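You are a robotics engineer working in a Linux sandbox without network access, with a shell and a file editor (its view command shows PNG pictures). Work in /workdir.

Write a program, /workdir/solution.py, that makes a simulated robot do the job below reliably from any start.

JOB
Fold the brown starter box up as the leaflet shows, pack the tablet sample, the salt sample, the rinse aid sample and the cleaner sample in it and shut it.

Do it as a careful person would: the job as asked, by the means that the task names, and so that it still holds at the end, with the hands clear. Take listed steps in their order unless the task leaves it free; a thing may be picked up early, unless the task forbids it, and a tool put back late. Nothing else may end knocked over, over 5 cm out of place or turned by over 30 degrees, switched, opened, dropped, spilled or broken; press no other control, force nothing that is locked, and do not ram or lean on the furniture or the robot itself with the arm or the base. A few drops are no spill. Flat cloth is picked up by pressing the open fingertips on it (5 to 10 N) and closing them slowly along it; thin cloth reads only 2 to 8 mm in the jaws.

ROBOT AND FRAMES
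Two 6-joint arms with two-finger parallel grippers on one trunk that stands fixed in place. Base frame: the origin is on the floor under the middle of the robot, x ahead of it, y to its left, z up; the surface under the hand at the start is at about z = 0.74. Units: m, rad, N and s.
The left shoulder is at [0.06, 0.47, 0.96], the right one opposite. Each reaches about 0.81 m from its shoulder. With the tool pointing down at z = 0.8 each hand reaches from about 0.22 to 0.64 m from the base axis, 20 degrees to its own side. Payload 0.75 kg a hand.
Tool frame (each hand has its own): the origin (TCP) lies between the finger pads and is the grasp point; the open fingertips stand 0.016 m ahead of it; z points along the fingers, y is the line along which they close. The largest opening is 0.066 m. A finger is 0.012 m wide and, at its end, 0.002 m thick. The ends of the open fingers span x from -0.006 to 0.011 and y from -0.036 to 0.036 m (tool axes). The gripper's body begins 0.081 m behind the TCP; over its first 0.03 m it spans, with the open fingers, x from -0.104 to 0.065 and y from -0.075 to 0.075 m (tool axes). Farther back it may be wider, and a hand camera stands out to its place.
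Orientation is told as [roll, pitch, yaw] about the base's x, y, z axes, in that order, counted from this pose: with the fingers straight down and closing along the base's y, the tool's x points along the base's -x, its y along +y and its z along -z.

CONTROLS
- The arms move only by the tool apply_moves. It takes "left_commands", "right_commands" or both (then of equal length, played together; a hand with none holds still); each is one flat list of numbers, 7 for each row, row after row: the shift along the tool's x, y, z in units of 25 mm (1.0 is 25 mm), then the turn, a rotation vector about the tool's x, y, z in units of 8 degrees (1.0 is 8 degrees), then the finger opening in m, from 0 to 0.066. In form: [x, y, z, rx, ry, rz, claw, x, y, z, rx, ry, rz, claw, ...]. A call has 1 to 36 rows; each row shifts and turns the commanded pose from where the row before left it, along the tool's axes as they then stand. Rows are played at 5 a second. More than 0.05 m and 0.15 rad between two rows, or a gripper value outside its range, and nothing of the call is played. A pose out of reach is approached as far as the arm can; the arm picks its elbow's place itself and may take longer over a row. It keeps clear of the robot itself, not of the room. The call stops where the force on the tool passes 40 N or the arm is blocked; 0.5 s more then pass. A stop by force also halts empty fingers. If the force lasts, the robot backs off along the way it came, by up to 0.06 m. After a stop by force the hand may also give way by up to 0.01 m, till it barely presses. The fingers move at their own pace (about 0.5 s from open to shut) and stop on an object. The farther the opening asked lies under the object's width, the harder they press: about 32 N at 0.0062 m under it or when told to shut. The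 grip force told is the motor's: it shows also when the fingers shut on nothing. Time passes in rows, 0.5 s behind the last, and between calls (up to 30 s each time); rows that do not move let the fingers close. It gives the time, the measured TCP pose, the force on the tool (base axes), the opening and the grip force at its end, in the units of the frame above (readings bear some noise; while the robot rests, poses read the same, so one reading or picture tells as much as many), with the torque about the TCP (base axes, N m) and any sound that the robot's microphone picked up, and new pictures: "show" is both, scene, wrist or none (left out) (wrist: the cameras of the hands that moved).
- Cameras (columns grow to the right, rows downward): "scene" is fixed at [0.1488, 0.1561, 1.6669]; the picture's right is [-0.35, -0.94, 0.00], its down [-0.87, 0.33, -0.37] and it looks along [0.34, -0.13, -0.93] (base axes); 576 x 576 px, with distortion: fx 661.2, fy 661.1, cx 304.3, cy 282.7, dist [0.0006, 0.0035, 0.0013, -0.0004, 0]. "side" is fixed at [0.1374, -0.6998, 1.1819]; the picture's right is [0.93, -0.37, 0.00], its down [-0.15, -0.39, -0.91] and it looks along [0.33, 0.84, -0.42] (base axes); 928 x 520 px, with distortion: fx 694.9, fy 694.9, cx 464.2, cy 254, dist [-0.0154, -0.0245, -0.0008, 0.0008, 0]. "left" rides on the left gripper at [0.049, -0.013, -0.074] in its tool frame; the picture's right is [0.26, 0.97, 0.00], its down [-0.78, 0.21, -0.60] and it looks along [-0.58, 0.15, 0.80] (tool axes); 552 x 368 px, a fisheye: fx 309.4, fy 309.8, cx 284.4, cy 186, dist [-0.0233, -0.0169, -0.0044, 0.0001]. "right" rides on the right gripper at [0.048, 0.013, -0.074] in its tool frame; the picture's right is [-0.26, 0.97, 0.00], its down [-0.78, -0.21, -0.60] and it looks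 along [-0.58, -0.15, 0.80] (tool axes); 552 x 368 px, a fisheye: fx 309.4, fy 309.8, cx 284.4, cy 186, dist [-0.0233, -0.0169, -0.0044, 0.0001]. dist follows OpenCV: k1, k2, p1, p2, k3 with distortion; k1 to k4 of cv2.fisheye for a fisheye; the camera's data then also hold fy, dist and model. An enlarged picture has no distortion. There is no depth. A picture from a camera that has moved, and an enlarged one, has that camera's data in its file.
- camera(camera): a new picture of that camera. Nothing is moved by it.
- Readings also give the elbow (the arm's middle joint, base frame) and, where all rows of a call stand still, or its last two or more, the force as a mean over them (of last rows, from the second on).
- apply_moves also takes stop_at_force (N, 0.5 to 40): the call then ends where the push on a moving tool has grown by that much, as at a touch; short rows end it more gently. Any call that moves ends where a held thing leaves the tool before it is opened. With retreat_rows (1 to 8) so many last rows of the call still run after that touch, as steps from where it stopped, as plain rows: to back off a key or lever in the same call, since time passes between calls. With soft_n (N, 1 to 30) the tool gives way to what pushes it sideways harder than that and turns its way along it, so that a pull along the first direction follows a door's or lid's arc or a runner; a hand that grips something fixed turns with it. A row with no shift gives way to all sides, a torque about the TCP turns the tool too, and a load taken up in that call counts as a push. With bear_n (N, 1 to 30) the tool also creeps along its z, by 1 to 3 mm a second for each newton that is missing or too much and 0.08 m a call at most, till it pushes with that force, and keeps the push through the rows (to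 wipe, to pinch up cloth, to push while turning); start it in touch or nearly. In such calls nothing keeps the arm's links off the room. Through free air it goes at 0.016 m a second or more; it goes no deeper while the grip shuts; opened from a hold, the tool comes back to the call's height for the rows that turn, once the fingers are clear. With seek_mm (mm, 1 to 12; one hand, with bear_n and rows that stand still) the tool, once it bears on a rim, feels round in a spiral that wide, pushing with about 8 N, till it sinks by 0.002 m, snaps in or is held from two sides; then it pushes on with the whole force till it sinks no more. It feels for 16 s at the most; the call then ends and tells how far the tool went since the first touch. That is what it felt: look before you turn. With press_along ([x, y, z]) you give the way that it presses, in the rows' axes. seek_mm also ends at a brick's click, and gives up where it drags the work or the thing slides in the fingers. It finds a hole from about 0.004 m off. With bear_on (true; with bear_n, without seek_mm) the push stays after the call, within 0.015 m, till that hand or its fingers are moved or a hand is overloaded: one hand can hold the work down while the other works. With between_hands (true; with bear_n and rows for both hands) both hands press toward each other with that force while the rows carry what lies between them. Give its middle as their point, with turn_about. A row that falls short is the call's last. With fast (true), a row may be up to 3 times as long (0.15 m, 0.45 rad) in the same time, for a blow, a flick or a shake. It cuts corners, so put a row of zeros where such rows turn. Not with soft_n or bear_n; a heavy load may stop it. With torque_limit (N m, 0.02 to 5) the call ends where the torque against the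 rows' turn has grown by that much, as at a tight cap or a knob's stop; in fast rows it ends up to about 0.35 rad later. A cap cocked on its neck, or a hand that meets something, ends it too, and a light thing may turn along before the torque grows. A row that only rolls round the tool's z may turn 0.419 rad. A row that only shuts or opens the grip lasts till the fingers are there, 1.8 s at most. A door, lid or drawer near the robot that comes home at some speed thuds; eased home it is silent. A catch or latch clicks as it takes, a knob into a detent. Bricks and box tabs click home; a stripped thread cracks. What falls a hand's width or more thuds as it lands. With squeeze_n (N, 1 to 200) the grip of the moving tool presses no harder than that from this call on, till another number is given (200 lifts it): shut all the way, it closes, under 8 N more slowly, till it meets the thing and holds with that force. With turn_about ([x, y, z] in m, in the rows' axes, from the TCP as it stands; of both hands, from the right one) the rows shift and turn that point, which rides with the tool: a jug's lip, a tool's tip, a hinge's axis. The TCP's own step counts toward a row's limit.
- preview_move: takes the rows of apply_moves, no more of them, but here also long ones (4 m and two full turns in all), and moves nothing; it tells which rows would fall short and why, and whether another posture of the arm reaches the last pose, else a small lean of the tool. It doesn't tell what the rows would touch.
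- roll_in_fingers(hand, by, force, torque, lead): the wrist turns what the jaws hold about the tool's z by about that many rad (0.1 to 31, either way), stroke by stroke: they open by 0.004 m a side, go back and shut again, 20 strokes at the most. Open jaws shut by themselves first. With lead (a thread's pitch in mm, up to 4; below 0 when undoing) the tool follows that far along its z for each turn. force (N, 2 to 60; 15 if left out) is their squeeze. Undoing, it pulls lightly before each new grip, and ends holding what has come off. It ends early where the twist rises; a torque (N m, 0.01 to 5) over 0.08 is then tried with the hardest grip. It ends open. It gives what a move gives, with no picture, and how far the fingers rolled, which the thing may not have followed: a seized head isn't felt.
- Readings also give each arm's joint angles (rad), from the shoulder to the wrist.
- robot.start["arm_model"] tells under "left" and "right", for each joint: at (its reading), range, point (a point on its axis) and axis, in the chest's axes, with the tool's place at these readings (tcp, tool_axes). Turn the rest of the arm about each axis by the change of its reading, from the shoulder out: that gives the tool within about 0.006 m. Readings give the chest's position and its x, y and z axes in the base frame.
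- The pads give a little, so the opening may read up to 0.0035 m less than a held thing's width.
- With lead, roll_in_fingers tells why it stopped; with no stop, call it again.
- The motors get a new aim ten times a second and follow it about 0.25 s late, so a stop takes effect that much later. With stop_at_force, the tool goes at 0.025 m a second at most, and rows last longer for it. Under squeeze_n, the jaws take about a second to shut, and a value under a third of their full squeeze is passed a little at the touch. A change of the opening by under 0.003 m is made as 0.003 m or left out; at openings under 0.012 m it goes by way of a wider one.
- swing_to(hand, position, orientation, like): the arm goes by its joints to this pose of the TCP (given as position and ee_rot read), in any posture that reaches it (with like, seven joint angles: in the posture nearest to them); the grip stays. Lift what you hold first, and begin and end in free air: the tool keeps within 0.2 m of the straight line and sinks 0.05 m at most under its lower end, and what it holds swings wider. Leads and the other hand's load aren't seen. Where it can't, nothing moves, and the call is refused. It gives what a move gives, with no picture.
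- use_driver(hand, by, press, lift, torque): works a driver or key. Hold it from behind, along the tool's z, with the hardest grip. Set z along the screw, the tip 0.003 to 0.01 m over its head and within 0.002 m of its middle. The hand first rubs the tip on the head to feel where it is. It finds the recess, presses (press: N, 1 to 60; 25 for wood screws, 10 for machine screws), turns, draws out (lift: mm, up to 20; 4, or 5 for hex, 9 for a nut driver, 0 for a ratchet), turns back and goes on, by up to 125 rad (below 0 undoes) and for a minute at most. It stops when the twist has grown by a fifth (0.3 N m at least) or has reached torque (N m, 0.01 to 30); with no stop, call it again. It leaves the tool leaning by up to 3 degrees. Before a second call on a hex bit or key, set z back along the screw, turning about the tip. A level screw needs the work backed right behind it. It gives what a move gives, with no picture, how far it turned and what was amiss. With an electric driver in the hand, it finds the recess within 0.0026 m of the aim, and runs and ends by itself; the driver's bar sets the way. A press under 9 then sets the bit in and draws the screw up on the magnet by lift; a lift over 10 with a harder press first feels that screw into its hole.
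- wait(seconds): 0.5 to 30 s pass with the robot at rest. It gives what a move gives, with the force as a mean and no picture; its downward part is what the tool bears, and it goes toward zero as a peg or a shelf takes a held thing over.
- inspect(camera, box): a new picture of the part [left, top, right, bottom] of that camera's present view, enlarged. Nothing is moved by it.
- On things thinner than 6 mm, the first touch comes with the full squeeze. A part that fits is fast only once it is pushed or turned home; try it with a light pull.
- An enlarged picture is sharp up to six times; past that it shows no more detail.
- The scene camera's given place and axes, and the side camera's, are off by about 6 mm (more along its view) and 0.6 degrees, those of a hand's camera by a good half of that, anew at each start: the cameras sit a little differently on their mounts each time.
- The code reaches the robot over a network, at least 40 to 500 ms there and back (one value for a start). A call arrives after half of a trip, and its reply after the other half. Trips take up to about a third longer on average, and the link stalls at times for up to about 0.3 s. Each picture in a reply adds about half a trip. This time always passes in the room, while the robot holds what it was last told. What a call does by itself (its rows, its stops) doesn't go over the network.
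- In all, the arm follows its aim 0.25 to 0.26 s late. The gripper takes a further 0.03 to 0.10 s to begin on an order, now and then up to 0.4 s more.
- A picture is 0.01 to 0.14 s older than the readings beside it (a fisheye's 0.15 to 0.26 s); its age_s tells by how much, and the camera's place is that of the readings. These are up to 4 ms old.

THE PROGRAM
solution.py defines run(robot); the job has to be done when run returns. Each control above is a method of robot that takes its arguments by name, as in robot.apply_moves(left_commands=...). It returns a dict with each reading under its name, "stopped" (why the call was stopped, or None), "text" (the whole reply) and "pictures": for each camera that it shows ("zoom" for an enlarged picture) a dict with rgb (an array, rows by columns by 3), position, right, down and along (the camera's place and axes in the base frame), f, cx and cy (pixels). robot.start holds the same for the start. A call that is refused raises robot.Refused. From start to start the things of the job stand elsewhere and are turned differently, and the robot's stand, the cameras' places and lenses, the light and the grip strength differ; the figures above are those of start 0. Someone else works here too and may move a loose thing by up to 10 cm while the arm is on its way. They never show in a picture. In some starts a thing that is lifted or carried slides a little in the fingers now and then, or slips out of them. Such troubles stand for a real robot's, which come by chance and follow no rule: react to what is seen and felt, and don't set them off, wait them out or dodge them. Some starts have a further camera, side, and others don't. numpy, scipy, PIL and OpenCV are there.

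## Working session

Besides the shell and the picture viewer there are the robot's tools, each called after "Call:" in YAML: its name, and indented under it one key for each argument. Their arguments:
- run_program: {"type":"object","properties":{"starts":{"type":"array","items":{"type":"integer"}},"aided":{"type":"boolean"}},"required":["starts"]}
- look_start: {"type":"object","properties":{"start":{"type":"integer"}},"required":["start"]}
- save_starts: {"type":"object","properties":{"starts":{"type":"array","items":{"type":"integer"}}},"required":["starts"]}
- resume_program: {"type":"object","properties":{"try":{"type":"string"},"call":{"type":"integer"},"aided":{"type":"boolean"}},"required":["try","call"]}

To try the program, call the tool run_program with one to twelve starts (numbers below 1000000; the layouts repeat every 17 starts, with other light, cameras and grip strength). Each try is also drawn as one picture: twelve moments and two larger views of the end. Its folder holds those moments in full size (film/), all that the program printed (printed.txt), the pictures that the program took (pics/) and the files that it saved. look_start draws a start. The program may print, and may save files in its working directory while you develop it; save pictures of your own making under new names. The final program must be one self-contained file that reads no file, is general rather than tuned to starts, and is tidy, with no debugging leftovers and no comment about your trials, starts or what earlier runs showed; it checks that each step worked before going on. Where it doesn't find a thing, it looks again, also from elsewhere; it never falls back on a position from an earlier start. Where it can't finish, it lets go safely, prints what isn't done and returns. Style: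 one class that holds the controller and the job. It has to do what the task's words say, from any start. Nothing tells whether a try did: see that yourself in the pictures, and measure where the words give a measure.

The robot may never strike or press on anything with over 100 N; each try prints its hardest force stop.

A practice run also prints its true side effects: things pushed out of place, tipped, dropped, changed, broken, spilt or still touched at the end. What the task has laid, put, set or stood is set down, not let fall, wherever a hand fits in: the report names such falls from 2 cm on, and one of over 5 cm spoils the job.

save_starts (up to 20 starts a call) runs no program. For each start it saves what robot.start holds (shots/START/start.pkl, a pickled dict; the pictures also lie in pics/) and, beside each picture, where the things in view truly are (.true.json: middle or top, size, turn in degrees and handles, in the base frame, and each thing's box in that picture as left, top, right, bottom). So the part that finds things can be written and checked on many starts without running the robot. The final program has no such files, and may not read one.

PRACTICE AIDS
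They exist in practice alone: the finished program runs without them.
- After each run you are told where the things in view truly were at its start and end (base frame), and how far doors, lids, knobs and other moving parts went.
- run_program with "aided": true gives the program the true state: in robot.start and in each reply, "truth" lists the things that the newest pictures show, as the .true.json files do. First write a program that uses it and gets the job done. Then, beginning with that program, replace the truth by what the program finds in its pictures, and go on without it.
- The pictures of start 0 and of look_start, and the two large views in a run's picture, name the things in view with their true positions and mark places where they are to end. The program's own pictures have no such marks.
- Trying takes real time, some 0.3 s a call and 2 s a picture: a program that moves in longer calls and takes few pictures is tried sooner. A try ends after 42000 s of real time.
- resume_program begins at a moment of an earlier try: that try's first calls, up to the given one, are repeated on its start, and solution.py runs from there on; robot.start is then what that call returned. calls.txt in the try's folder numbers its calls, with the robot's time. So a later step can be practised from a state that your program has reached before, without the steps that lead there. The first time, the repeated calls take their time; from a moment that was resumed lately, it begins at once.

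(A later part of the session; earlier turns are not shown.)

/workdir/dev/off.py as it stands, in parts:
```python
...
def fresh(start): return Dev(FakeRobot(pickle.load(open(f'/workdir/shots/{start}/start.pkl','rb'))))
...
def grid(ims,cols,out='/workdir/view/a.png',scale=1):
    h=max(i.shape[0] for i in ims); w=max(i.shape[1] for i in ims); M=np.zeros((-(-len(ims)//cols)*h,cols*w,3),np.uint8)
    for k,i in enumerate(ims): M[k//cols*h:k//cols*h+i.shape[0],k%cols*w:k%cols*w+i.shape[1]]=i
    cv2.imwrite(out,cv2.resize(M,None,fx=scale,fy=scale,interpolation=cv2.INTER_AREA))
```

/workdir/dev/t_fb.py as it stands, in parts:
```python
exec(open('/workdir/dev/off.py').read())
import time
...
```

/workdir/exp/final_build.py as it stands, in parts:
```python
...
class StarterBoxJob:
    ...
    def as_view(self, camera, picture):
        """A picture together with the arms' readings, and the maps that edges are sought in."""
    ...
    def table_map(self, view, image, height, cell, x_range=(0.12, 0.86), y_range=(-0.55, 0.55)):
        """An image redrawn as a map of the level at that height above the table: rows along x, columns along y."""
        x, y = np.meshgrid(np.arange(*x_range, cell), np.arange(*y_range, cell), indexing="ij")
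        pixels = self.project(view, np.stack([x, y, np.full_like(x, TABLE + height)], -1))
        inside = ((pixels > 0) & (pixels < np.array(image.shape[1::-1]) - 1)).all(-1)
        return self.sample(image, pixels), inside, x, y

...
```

```bash
cd /workdir && cat dev/off.py; ls shots | tr '\n' ' '; cat src/30_vision*
```

```text
import glob,pickle,sys
OFFLINE=True
exec(''.join(open(f).read() for f in sorted(glob.glob('/workdir/src/[1-8]*.py')))+open('/workdir/dev/devlib.py').read())
class FakeRobot:
    Refused=Exception
    def __init__(s,start): s.start=start
def fresh(start): return Dev(FakeRobot(pickle.load(open(f'/workdir/shots/{start}/start.pkl','rb'))))
def loadrun(run):
    d=glob.glob(f'/workdir/runs/{run}*')[0]; D=pickle.load(open(d+'/views.pkl','rb')); j=fresh(0); j.mount=D['mount']; j.scene_camera=D['scene_camera']; j.estimate=D['estimate']; V=[]
    for v in D['views']:
        w=StarterBoxJob.as_view(j,v['camera'],v); w.update(v); V.append(w)
    return j,V
def grid(ims,cols,out='/workdir/view/a.png',scale=1):
    h=max(i.shape[0] for i in ims); w=max(i.shape[1] for i in ims); M=np.zeros((-(-len(ims)//cols)*h,cols*w,3),np.uint8)
    for k,i in enumerate(ims): M[k//cols*h:k//cols*h+i.shape[0],k%cols*w:k%cols*w+i.shape[1]]=i
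    cv2.imwrite(out,cv2.resize(M,None,fx=scale,fy=scale,interpolation=cv2.INTER_AREA))
0 1 10 11 12 13 14 15 16 2 3 4 5 6 7 8 9     # ------------------------------------------------------------------ cameras

    @staticmethod
    def given_camera(picture):
        left, _, right = np.linalg.svd(np.stack([picture["right"], picture["down"], picture["along"]], 1))
        return np.array(picture["position"], float), left @ right

    @staticmethod
    def lens(picture, points):
        """Pixels of points given in the camera's axes."""
        x, y, z = points[..., 0], points[..., 1], points[..., 2]
        if picture.get("model") == "fisheye":
            radius = np.hypot(x, y) + 1e-12
            angle = np.minimum(np.arctan2(radius, z), 1.4)
            scale = angle * np.polyval(np.r_[picture["dist"][::-1], 1], angle ** 2) / radius
            a, b = x * scale, y * scale
        else:
            a, b = x / z, y / z
            if picture.get("model") == "radial":
                k1, k2, p1, p2, k3 = picture["dist"]
                r2 = a * a + b * b
                scale = 1 + r2 * (k1 + r2 * (k2 + r2 * k3))
                a, b = (a * scale + 2 * p1 * a * b + p2 * (r2 + 2 * a * a),
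                        b * scale + p1 * (r2 + 2 * b * b) + 2 * p2 * a * b)
        return np.stack([picture["cx"] + picture["f"] * a, picture["cy"] + picture.get("fy", picture["f"]) * b], -1)

    def wrist_mount(self, hand, estimate):
        place, axes = self.mount[hand]
        values = estimate[SLOTS[hand]]
        return place + values[6:9], turn(values[9:12]) @ axes

    def camera_pose(self, view, estimate=None):
        estimate = self.estimate if estimate is None else estimate
        name = view["camera"]
        values = estimate[SLOTS[name]]
        if name == "scene":
            place, axes = self.given_camera(self.scene_camera)
            return place + values[:3], turn(values[3:]) @ axes
        tcp, tool, _, _ = self.chain(name, view["joints"][name] + values[:6])
        place, axes = self.wrist_mount(name, estimate)
        return tcp + tool @ place, tool @ axes

    def project(self, view, points, estimate=None):
        place, axes = self.camera_pose(view, estimate)
        return self.lens(view, (points - place) @ axes)

    def as_view(self, camera, picture):
        """A picture together with the arms' readings, and the maps that edges are sought in."""
        view = dict(picture, camera=camera)
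        view["joints"] = {hand: self.read_joints(hand) for hand in HANDS}
        view["widths"] = {hand: self.reply[hand + "_width"] for hand in HANDS}
        colour = cv2.GaussianBlur(np.asarray(picture["rgb"], np.float32), (0, 0), 0.7)
        view["brown"] = (colour[..., 0] - colour[..., 2]) / (colour.sum(-1) + 60)
        view["light"] = np.log(colour.mean(-1) + 12)
        view["dark"] = cv2.GaussianBlur(cv2.morphologyEx(view["light"], cv2.MORPH_BLACKHAT, np.ones((7, 7), np.uint8)), (0, 0), 1)
        return view

    def look(self, camera, point=None, size=None):
        """A new view; of the scene camera, with a point, enlarged to the square of that size around it."""
        if point is None:
            return self.as_view(camera, self.robot.camera(camera=camera)["pictures"][camera])
        whole = dict(self.scene_camera, camera="scene")
        height, width = whole["rgb"].shape[:2]
        u, v = self.project(whole, np.asarray(point))
        half = min(size / 2 * whole["f"] / np.linalg.norm(point - whole["position"]), min(width, height) / 2)
        u, v = np.clip(u, half, width - half), np.clip(v, half, height - half)
        box = [int(u - half), int(v - half), int(u + half), int(v + half)]
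        return self.as_view("scene", self.robot.inspect(camera="scene", box=box)["pictures"]["zoom"])

    @staticmethod
    def sample(image, pixels):
        pixels = pixels.astype(np.float32)
        return cv2.remap(image, pixels[..., 0], pixels[..., 1], cv2.INTER_LINEAR, borderMode=cv2.BORDER_REPLICATE)

    def hidden_by_arms(self, view):
        """The pixels that the robot's own arms may cover."""
        mask = np.zeros(view["brown"].shape, np.uint8)
        place, axes = self.camera_pose(view)
        for hand in HANDS:
            q = view["joints"][hand] + self.estimate[SLOTS[hand]][:6]
            parts = self.arm_parts(hand, q, view["widths"][hand])
            if hand == view["camera"]:
                parts = [piece for finger in parts[:2] for piece in (finger[:8], finger[4:])]
            for part in parts:
                local = (np.vstack([part, ((part[:, None] + part) / 2).reshape(-1, 3)]) - place) @ axes
                local = local[local[:, 2] > 0.004]
                if len(local) > 2:
                    pixels = np.clip(self.lens(view, local), -4000, 4000).astype(np.int32)
                    cv2.fillConvexPoly(mask, cv2.convexHull(pixels), 1)
        mask = cv2.dilate(mask, np.ones((7, 7), np.uint8))
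        mask[:3], mask[-3:], mask[:, :3], mask[:, -3:] = 1, 1, 1, 1
        if view.get("model") == "fisheye":
            v, u = np.indices(mask.shape)
            mask[np.hypot(u - view["cx"], v - view["cy"]) > 0.95 * view["f"]] = 1
        return mask.astype(np.float32)

    # ------------------------------------------------------------------ the box as a model

    @staticmethod
    def card_rims():
        """Points round each panel: its number, the point, the outward direction, and whether the edge is a cut."""
        rows = []
        for owner, (_, _, _, corners, cuts) in enumerate(PANELS.values()):
            corners = np.c_[corners, np.zeros(len(corners))] * MM
            for number, (a, b) in enumerate(zip(corners, np.roll(corners, -1, 0))):
                outward = unit(np.cross(b - a, UP))
                outward *= np.sign(outward @ ((a + b) / 2 - corners.mean(0)))
                count = max(1, int(np.linalg.norm(b - a) / 0.005))
                rows += [(owner, a + (b - a) * (k + 0.5) / count, outward, f"{number:x}" in cuts) for k in range(count)]
        return [np.array(column) for column in zip(*rows)]

    @staticmethod
    def card_slabs():
        """Each panel as ten planes that bound it."""
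        faces = [(0, 0, side, -CARD * MM / 2) for side in (1, -1) * 3]
        return np.array([np.vstack([np.insert(ConvexHull(np.array(corners) * MM).equations, 2, 0, axis=1), faces])[:10]
                         for _, _, _, corners, _ in PANELS.values()])

    def panel_frames(self, estimate=None):
        """For each panel, the shift and the turn that take its flat coordinates into the room."""
        estimate = self.estimate if estimate is None else estimate
        x, y, yaw = estimate[SLOTS["box"]]
        frames = {"base": (np.array([x, y, TABLE + CARD * MM / 2]), about_z(yaw))}
        for name in FOLDS:
            parent, pivot, axis, _, _ = PANELS[name]
            pivot = np.array([*pivot, 0]) * MM
            fold = turn(np.array([*axis, 0]) * estimate[SLOTS[name]][0])
            shift, axes = frames[parent]
            frames[name] = shift + axes @ (pivot - fold @ pivot), axes @ fold
        return frames

    def on_box(self, x, y, z):
        """A point given in mm in the box's axes, z counted from the table."""
        place = self.estimate[SLOTS["box"]]
        return np.array([place[0], place[1], TABLE]) + about_z(place[2]) @ np.array([x, y, z]) * MM

    def in_box(self, point):
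        place = self.estimate[SLOTS["box"]]
        return (point - [place[0], place[1], TABLE]) @ about_z(place[2]) / MM

    def yaw(self):
        return self.estimate[SLOTS["box"]][2]

    def panel_corners(self, estimate=None):
        return [shift + np.array(PANELS[name][3]) * MM @ axes[:, :2].T for name, (shift, axes) in self.panel_frames(estimate).items()]

    def stacked_frames(self, estimate):
        return [np.array(column) for column in zip(*self.panel_frames(estimate).values())]

    def cast(self, eye, rays, shifts, axes):
        """For each ray from the eye, the first panel that it meets and how far off that is."""
        normals = np.einsum("pij,pkj->kpi", axes, self.slabs[..., :3])
        heights = np.einsum("kpi,pi->kp", normals, eye - shifts) + self.slabs[..., 3].T
        slopes = normals.astype(np.float32) @ rays.T.astype(np.float32)
        slopes[slopes == 0] = 1e-9
        depths = -heights.astype(np.float32)[..., None] / slopes
        entry, leave = np.where(slopes < 0, depths, 0).max(0), np.where(slopes < 0, np.inf, depths).min(0)
        entry[entry >= leave] = np.inf
        return entry.argmin(0), entry.min(0)

    def image_normals(self, view, local, along, outward):
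        """Of edge points in the camera's axes: pixels, outward normals, and pixels per mm across and along the edge."""
        pixels = self.lens(view, local)
        tangent = (self.lens(view, local + along * 1e-4) - pixels) / 0.1
        normals = unit(tangent)[:, ::-1] * [1, -1]
        across = ((self.lens(view, local + outward * 1e-4) - pixels) * normals).sum(1) / 0.1
        return pixels, normals * np.sign(across)[:, None], np.abs(across), np.linalg.norm(tangent, axis=1)

    def visible_edges(self, view, estimate=None):
        """The rim points that a view should show, each with how it should look there.

        Tells their rows, kinds and weights, their pixels and normals, and how far out along these the edge lies."""
        owner, flat, outward, cut = self.rims
        eye, camera = self.camera_pose(view, estimate)
        shifts, axes = self.stacked_frames(estimate)
        spots = shifts[owner] + np.einsum("nij,nj->ni", axes[owner], flat)
        out, face = np.einsum("nij,nj->ni", axes[owner], outward), axes[owner, :, 2]
        distance, ray, along = np.linalg.norm(spots - eye, axis=1), unit(spots - eye), np.cross(face, out)
        across = unit(np.cross(ray, along))
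        across *= np.where((across * out).sum(1) < 0, -1, 1)[:, None]
        half = np.abs((across * face).sum(1)) * CARD / 2
        beyond = np.vstack([spots + across * (half[:, None] + margin) * MM for margin in (0.15, 2.5)])
        hit, depth = self.cast(eye, unit(beyond - eye), shifts, axes)
        own, gap = np.split(depth, 2) - distance
        local = (spots - eye) @ camera
        pixels, normals, scale, length = self.image_normals(view, local, along @ camera, across @ camera)
        seen = (np.minimum(own, gap) > -0.006) & (local[:, 2] > 0.02) & (self.sample(view["hidden"], pixels[None])[0] == 0)
        mine, theirs = (side * -np.sign((side * ray).sum(1))[:, None] for side in (face, axes[hit[len(owner):], :, 2]))
        backed, bent = np.isfinite(gap), (mine * theirs).sum(1) < 0.82
        seen &= backed | np.isinf(own)
        band = cut & (-(out * ray).sum(1) * CARD * scale > 1.2) & (backed & (gap > 0.006) | (np.abs(outward[:, 0]) > 0.4))
        valley = backed & bent & ~cut & (np.abs(gap) < 0.008) & ((theirs * out).sum(1) < 0)
        rows = [np.flatnonzero(seen & test) for test in (~backed, band | valley, backed & bent & ~band & ~valley)]
        kinds, rows = np.repeat([OUTLINE, DARK_LINE, SHADING], [len(part) for part in rows]), np.concatenate(rows)
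        weights = np.minimum(1, length[rows]) * TRUST[kinds] * np.where((backed & ~cut)[rows], 0.4, 1)
        return rows, kinds, weights, pixels[rows], normals[rows], (half * scale)[rows] * (kinds != DARK_LINE)

    def edge_strength(self, view, kinds, pixels, normals):
        """How much the picture looks like an edge of each kind at rows of pixels; about 1 for a plain one."""
        def at(image, offset):
            return self.sample(view[image], pixels + normals[:, None] * offset)

        return np.choose(kinds[:, None], [(at("brown", -1.5) - at("brown", 1.5)) / 0.06,
                                          (at("dark", 0) - (at("dark", -3) + at("dark", 3)) / 2) / 0.06,
                                          np.abs(at("light", -1.5) - at("light", 1.5)) / 0.2])

    def seek_edges(self, view, kinds, pixels, normals, reach):
        """Along each normal, the strongest edge of its kind within reach; tells where, and whether there is one."""
        steps = np.arange(-reach - 1, reach + 1.1, 0.5)
        line = pixels[:, None] + normals[:, None] * steps[:, None]
        strength = cv2.GaussianBlur(self.edge_strength(view, kinds, line, normals), (5, 1), 1.0)
        strength[self.sample(view["hidden"], line) > 0] = 0
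        peak = np.zeros(strength.shape, bool)
        peak[:, 1:-1] = (strength[:, 1:-1] >= strength[:, :-2]) & (strength[:, 1:-1] > strength[:, 2:])
        best = np.argmax(strength * peak / (1 + (steps / reach) ** 2), 1).clip(1, len(steps) - 2)
        a, b, c = (strength[np.arange(len(best)), best + k] for k in (-1, 0, 1))
        offset = steps[best] + 0.25 * np.clip((a - c) / np.minimum(a + c - 2 * b, -1e-9), -1, 1)
        return pixels + normals * offset[:, None], b > 0.35

    def match_card(self, view, reach, panels):
        """Pair the visible edges of some panels with edges in the picture; if they may be far off, the outline alone."""
        edges = self.visible_edges(view)
        chosen = np.isin(np.array(list(PANELS))[self.rims[0][edges[0]]], panels) & ((edges[1] == OUTLINE) | (reach < 5))
        if not chosen.any():
            return None
        rows, kinds, weights, pixels, normals, offsets = (column[chosen] for column in edges)
        targets, found = self.seek_edges(view, kinds, pixels + normals * offsets[:, None], normals, reach)
        owner, flat = self.rims[0][rows], self.rims[1][rows]

        def misses(estimate):
            shifts, axes = self.stacked_frames(estimate)
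            spots = shifts[owner] + np.einsum("nij,nj->ni", axes[owner], flat)
            return ((self.project(view, spots, estimate) - targets) * normals).sum(1) + offsets

        return dict(misses=misses, found=found, weights=weights, view=view, targets=targets, kinds=kinds, rows=rows)

    def match_fingers(self, view, reach):
        """Pair the outlines of a hand's own fingertips with the picture: this ties its camera to them."""
        hand = view["camera"]
        points, along = [], []
< truncated lines 257-267 >
...dges(shadow, np.full(36, OUTLINE), pixels, normals, min(reach, 25))

        def misses(estimate):
            place, axes = self.wrist_mount(hand, estimate)
            return ((self.lens(view, (points - place) @ axes) - targets) * normals).sum(1)

        return dict(misses=misses, found=found, weights=np.full(36, 0.4), view=view, targets=targets)

    def refine(self, views, free, reaches, prior=None, spread=None, panels=tuple(PANELS), fingers=False):
        """Move the free unknowns till the model's edges lie on those in the views; returns the last pairing."""
        index = np.arange(len(SPREAD))
        columns = np.concatenate([index[SLOTS[name]] for name in free])
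        prior = self.estimate.copy() if prior is None else prior
        spread = SPREAD if spread is None else spread
        matches = []
        for reach in reaches:
            for view in views:
                view["hidden"] = self.hidden_by_arms(view)
            matches = [self.match_card(view, reach, panels) for view in views]
            if fingers:
                matches += [self.match_fingers(view, reach) for view in views if view["camera"] in free[:2]
                            and view["camera"] != "scene"]
            matches = [match for match in matches if match and match["found"].any()]
            scale = max(0.7, reach / 6)
            for match in matches:
                base = match["misses"](self.estimate)
                idle = np.concatenate([index[SLOTS[name]] for name in ("left", "right", "scene")
                                       if name != match["view"]["camera"]])
                match["slope"] = np.stack([base * 0 if column in idle else
                                           (match["misses"](self.estimate + 1e-5 * (index == column)) - base) / 1e-5
                                           for column in columns], 1)
            for _ in range(4):
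                normal = np.diag(spread[columns] ** -2.0)
                pull = (self.estimate - prior)[columns] * spread[columns] ** -2.0
                for match in matches:
                    misses = match["misses"](self.estimate)
                    weights = match["weights"] * match["found"] / (1 + (misses / scale) ** 2) / (3 * scale) ** 2
                    normal += match["slope"].T @ (match["slope"] * weights[:, None])
                    pull += match["slope"].T @ (weights * misses)
                self.estimate[columns] -= np.linalg.solve(normal, pull)
        for match in matches:
            match["good"] = match["found"] & (np.abs(match["misses"](self.estimate)) < 1.5)
        return matches

    @staticmethod
    def agreement(matches):
        """The share of the model's visible edge points that the pictures bear out."""
        return sum(match["weights"] @ match["good"] for match in matches) / max(20, sum(match["weights"].sum() for match in matches))

    def table_map(self, view, image, height, cell, x_range=(0.12, 0.86), y_range=(-0.55, 0.55)):
        """An image redrawn as a map of the level at that height above the table: rows along x, columns along y."""
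        x, y = np.meshgrid(np.arange(*x_range, cell), np.arange(*y_range, cell), indexing="ij")
        pixels = self.project(view, np.stack([x, y, np.full_like(x, TABLE + height)], -1))
        inside = ((pixels > 0) & (pixels < np.array(image.shape[1::-1]) - 1)).all(-1)
        return self.sample(image, pixels), inside, x, y

    def spot_box(self, view, swings, within=1.0):
        """Search the table for the outline of the box as it stands, turned by any of some angles and moved by so much."""
        cell, area = 0.004, ((0.0, 0.86), (-0.7, 0.7))
        brown, inside, x, y = self.table_map(view, view["brown"], 0.0, cell, *area)
        inside &= self.table_map(view, self.hidden_by_arms(view), 0.0, cell, *area)[0] == 0
        if self.shades is None:
            self.shades = np.percentile(brown[inside & (x > 0.3) & (x < 0.65) & (np.abs(y) < 0.22)], (15, 85))
        card = np.clip((brown - self.shades.mean()) / np.ptp(self.shades) * 4, -1, 1) * (inside & (x > 0.22))
        eye, trial, best = self.camera_pose(view)[0], self.estimate.copy(), (-np.inf,)
        for yaw in self.yaw() + np.array(swings) * DEG:
            trial[SLOTS["box"]][2] = yaw
            centre, shape = trial[SLOTS["box"]][:2] + about_z(yaw)[:2, 1] * 0.059, np.zeros((131, 131), np.uint8)
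            for corners in self.panel_corners(trial):
                corners = eye[:2] + (corners - eye)[:, :2] * (TABLE - eye[2]) / (corners - eye)[:, 2:]
                cv2.fillPoly(shape, [np.round(((corners - centre) / cell + 65)[:, ::-1] * 8).astype(np.int32)], 1, shift=3)
            pattern = 2.0 * shape - cv2.dilate(shape, np.ones((9, 9), np.uint8))
            pattern -= 0.7 * cv2.erode(shape, np.ones((9, 9), np.uint8))
            score = cv2.filter2D(card.astype(np.float32), -1, pattern.astype(np.float32), borderType=cv2.BORDER_CONSTANT)
            score[np.hypot(x - centre[0], y - centre[1]) > within] = -np.inf
            at = np.unravel_index(score.argmax(), score.shape)
            best = max(best, (score[at], *(np.array([x[at], y[at]]) - about_z(yaw)[:2, 1] * 0.059), wrap(yaw)))
        self.estimate[SLOTS["box"]] = best[1:]

    def evidence(self, views, estimate):
        """How well the views bear out the edges that the box would show."""
        total = 0.0
        for view in views:
            _, kinds, weights, pixels, normals, offsets = self.visible_edges(view, estimate)
            if len(kinds):
                strength = self.edge_strength(view, kinds, (pixels + normals * offsets[:, None])[:, None], normals)
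                total += weights @ (np.tanh(np.maximum(strength[:, 0], 0)) - 0.3)
        return total

    def firm_panels(self, names):
        """The panels that stay where they are if the named ones turn."""
        return [name for name in PANELS if not any(name in self.carried(other) for other in names)]

    def shapes(self, names):
        """The estimate as it is, and with the named panels in each other shape that they may have taken."""
        estimates = [self.estimate.copy()]
        for shape in SHAPES:
            if set(shape) <= set(names):
                estimates.append(self.estimate.copy())
                for name, angle in shape.items():
                    estimates[-1][SLOTS[name]] = angle * DEG
        return estimates

    def place_box(self, view, firm):
        """Fit the box's place to the edges of some panels, both from where it is expected and from a search."""
        expected, fits = self.estimate.copy(), []
        for search in (False, True):
            self.estimate = expected.copy()
            if search:
                self.spot_box(view, range(-36, 37, 3), 0.15)
            matches = self.refine([view], ["box"], (12, 8, 5, 4, 3), panels=firm)
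            fits.append((self.evidence([view], self.estimate), self.agreement(matches), self.estimate))
        _, agreement, self.estimate = max(fits, key=lambda fit: fit[0])
        return agreement

    def scan_fold(self, views, name, expected):
        """Set a panel to the angle with the best evidence, less the surprise at that angle."""
        _, pivot, axis, _, _ = PANELS[name]
        radius = max(np.abs((np.array(PANELS[part][3]) - pivot) @ axis[::-1]).max() for part in self.carried(name))
        lowest, trial = (-46 if name.startswith(("ear", "rear")) else -2) * DEG, self.estimate.copy()
        angles = np.clip(self.estimate[SLOTS[name]] + np.arange(-60, 61) * 1.6 / radius, lowest, 125 * DEG)

        def merit(angle):
            trial[SLOTS[name]] = angle
            return self.evidence(views, trial) - 2 * np.log1p(((angle - expected) / (15 * DEG)) ** 2)

        self.estimate[SLOTS[name]] = max(np.unique(angles), key=merit)

    def fit_folds(self, views, names):
        """Find the angles of the named panels and follow the others that stand up. Each hand's view may be a little off."""
        prior, spread = self.estimate.copy(), SPREAD.copy()
        cameras = [view["camera"] + " camera" for view in views[1:]]
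        raised = [name for name in FOLDS if self.angle(name) > 25 and name not in names]
        for name in raised:
            spread[SLOTS[name]] = 3 * DEG
        for name in cameras:
            spread[SLOTS[name]] = [3 * MM] * 3 + [0.8 * DEG] * 3
        if cameras:
            self.refine(views[1:], cameras, (10, 6, 4), prior, spread, self.firm_panels(names))
        fits = []
        for self.estimate in self.shapes(names):
            for _ in range(1 + (len(names) > 1)):
                for name in names:
                    self.scan_fold(views, name, prior[SLOTS[name]][0])
                matches = self.refine(views, ["box", *cameras, *raised, *names], (4, 3), prior, spread)
            fits.append((self.evidence(views, self.estimate), self.agreement(matches), self.estimate))
        _, agreement, self.estimate = max(fits, key=lambda fit: fit[0])
        self.note_fit()
        for name in cameras:
            self.estimate[SLOTS[name]] = prior[SLOTS[name]]
        return agreement

    def note_fit(self):
        pass

    def view_box(self):
        card = np.vstack(self.panel_corners())
        middle = (card.min(0) + card.max(0)) / 2
        return self.look("scene", middle, max(0.42, 2 * np.linalg.norm(card - middle, axis=1).max() + 0.07))

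    def find_box(self, names):
        """Look for the box where it is expected, then all over the table, from above and with the hands' cameras.

        The named panels may stand otherwise than expected. Returns a close view from above."""
        expected, shapes, firm = self.estimate.copy(), self.shapes(names), self.firm_panels(names)
        best = (0.5, None, None)
        for camera in (None, "scene", *HANDS):
            self.estimate = expected.copy()
            wide = [self.look(camera)] if camera == "scene" else self.glance(camera, self.on_box(0, 0, 0), 0.36) if camera else []
            for shape in shapes:
                self.estimate = shape.copy()
                for view in wide:
                    self.spot_box(view, range(-90, 91, 3), 0.2 if camera == "scene" else 1.0)
                for _ in range(2):
                    before, view = self.on_box(0, 0, 0), self.view_box()
                    agreement = self.place_box(view, firm)
                    if np.linalg.norm(self.on_box(0, 0, 0) - before) < 0.03:
                        break
                best = max(best, (agreement, view, self.estimate.copy()), key=lambda fit: fit[0])
                if best[0] > 0.64:
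                    break
            if best[0] > 0.58:
                break
        if best[1] is None:
            self.estimate = expected
            raise Unfinished("finding the box again")
        _, view, self.estimate = best
        return view

    def check(self):
        """See from above where the box lies now, and from both hands too how its doubtful panels stand."""
        names, self.doubtful = self.doubtful, []
        views, frames = [self.find_box(names)], self.panel_frames()
        centres = [frames[name][0] + frames[name][1] @ self.grids[name].mean(0) for name in names]
        for hand in HANDS if names else ():
            views += self.glance(hand, 0.7 * np.mean(centres, 0) + 0.3 * self.on_box(0, 0, 0), least_tilt=30)
        self.fit_folds(views, names)

    def survey_postures(self, hand):
        """Postures that show the blank to a hand's camera while they exercise every joint."""
        side, middle = SIDE[hand], self.on_box(0, 50, 0)
        for heading, tilt, roll, distance in ((50, 8, -110, 0.17), (95, 35, -130, 0.13), (50, 42, -70, 0.13),
                                              (5, 35, -10, 0.13), (50, 0, -10, 0.10), (100, 35, -20, 0.16),
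                                              (50, 40, 40, 0.19), (5, 30, 100, 0.12), (50, 8, 100, 0.18),
                                              (95, 30, 70, 0.12)):
            tool = attitude(-side * heading, tilt, -side * roll)
            point = middle - tool[:, 2] * distance
            point[0] = max(point[0], 0.29)
            point[2] = max(point[2], TABLE + 0.11)
            for _ in range(20):
                q = self.posture(hand, point, tool)
                if self.in_range(q) and q[2] > 0.6:
                    yield q
                    break
                point = point + unit((SHOULDER[hand] - point) * [0.3, 1, 0]) * 0.012

    def calibrate(self):
        """Find the blank, and from views of it the true joint angles and the true places of the cameras."""
        for _ in range(3):
            self.back_off()
            self.set_offsets(np.zeros(len(SPREAD)))
            view, self.shades = self.look("scene"), None
            self.spot_box(view, range(0, 360, 3))
            self.refine([view], ["box"], (10, 6, 4, 3))
            views = [self.look("scene", self.on_box(0, 59, 0), 0.56)]
            for hand in HANDS:
                for q in self.survey_postures(hand):
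                    views += self.view_from(hand, q)
                self.back_off()
            prior = np.zeros(len(SPREAD))
            prior[SLOTS["box"]] = self.estimate[SLOTS["box"]]
            matches = self.refine(views, [*HANDS, "scene", "box"], (60, 45, 30, 18, 10, 6, 4, 3), prior, fingers=True)
            fitted, self.estimate = self.estimate, prior
            self.set_offsets(fitted)
            if len(views) > 14 and self.agreement(matches) > 0.8:
                return
        raise Unfinished("finding the blank")

    def set_offsets(self, estimate):
        """Take on a new estimate; the arms' aims are counted in the true joint angles, so they move with it."""
        for hand in HANDS:
            self.aim[hand] = self.aim[hand] + (estimate - self.estimate)[SLOTS[hand]][:6]
        self.estimate = estimate

    def view_from(self, hand, q):
        """The view of a hand's camera from a posture; in a list, which is empty if the arm does not get there."""
        try:
            self.set_width(hand, OPEN)
            self.swing(hand, q)
        except (Setback, self.robot.Refused):
            return []
        self.reply = self.robot.wait(seconds=0.5)
        return [self.look(hand)]

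    def glance(self, hand, point, distance=0.29, least_tilt=20):
        """Views of a point from a hand's camera, between its fingers and from above all that stands up."""
        top = self.card_points()[:, 2].max(initial=TABLE + 0.05) + 0.045
        for tilt in [*range(least_tilt, 61, 5), *range(least_tilt, 0, -5)]:
            tool = attitude(self.bearing(hand, point), tilt)
            sight = tool @ unit([-0.34, 0.11 * SIDE[hand], 1])
            tip = point - sight * distance + tool @ (FINGERTIP - self.mount[hand][0])
            q = self.posture(hand, tip - sight * max(0, top - tip[2]) / -sight[2], tool)
            if self.in_range(q) and q[2] > 0.65:
                break
        views = self.view_from(hand, q)
        self.back_off()
        return views
```

```bash
cd /workdir && export OMP_NUM_THREADS=1 && cat > dev/t_edge.py <<'E'
exec(open('/workdir/dev/off.py').read())
ims=[]
for n in range(17):
    j=fresh(n); v=j.as_view('scene',j.robot.start['pictures']['scene'])
    im,inside,x,y=j.table_map(v,np.asarray(v['rgb']),0,0.004,(0.1,0.8),(-0.5,0.5))
    im=np.clip(im*1.5,0,255).astype(np.uint8)[...,::-1].copy(); im[~inside]=0
    for X in (0.2,0.25,0.3,0.35):
        r=int((X-0.1)/0.004); im[r,::6]=(0,255,0)
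    im=im[::-1,::-1].copy()
    cv2.putText(im,str(n),(5,15),0,.5,(255,255,255)); ims.append(im)
grid(ims,5,scale=1.2)
E
python3 dev/t_edge.py
```

```text
(no output)
```

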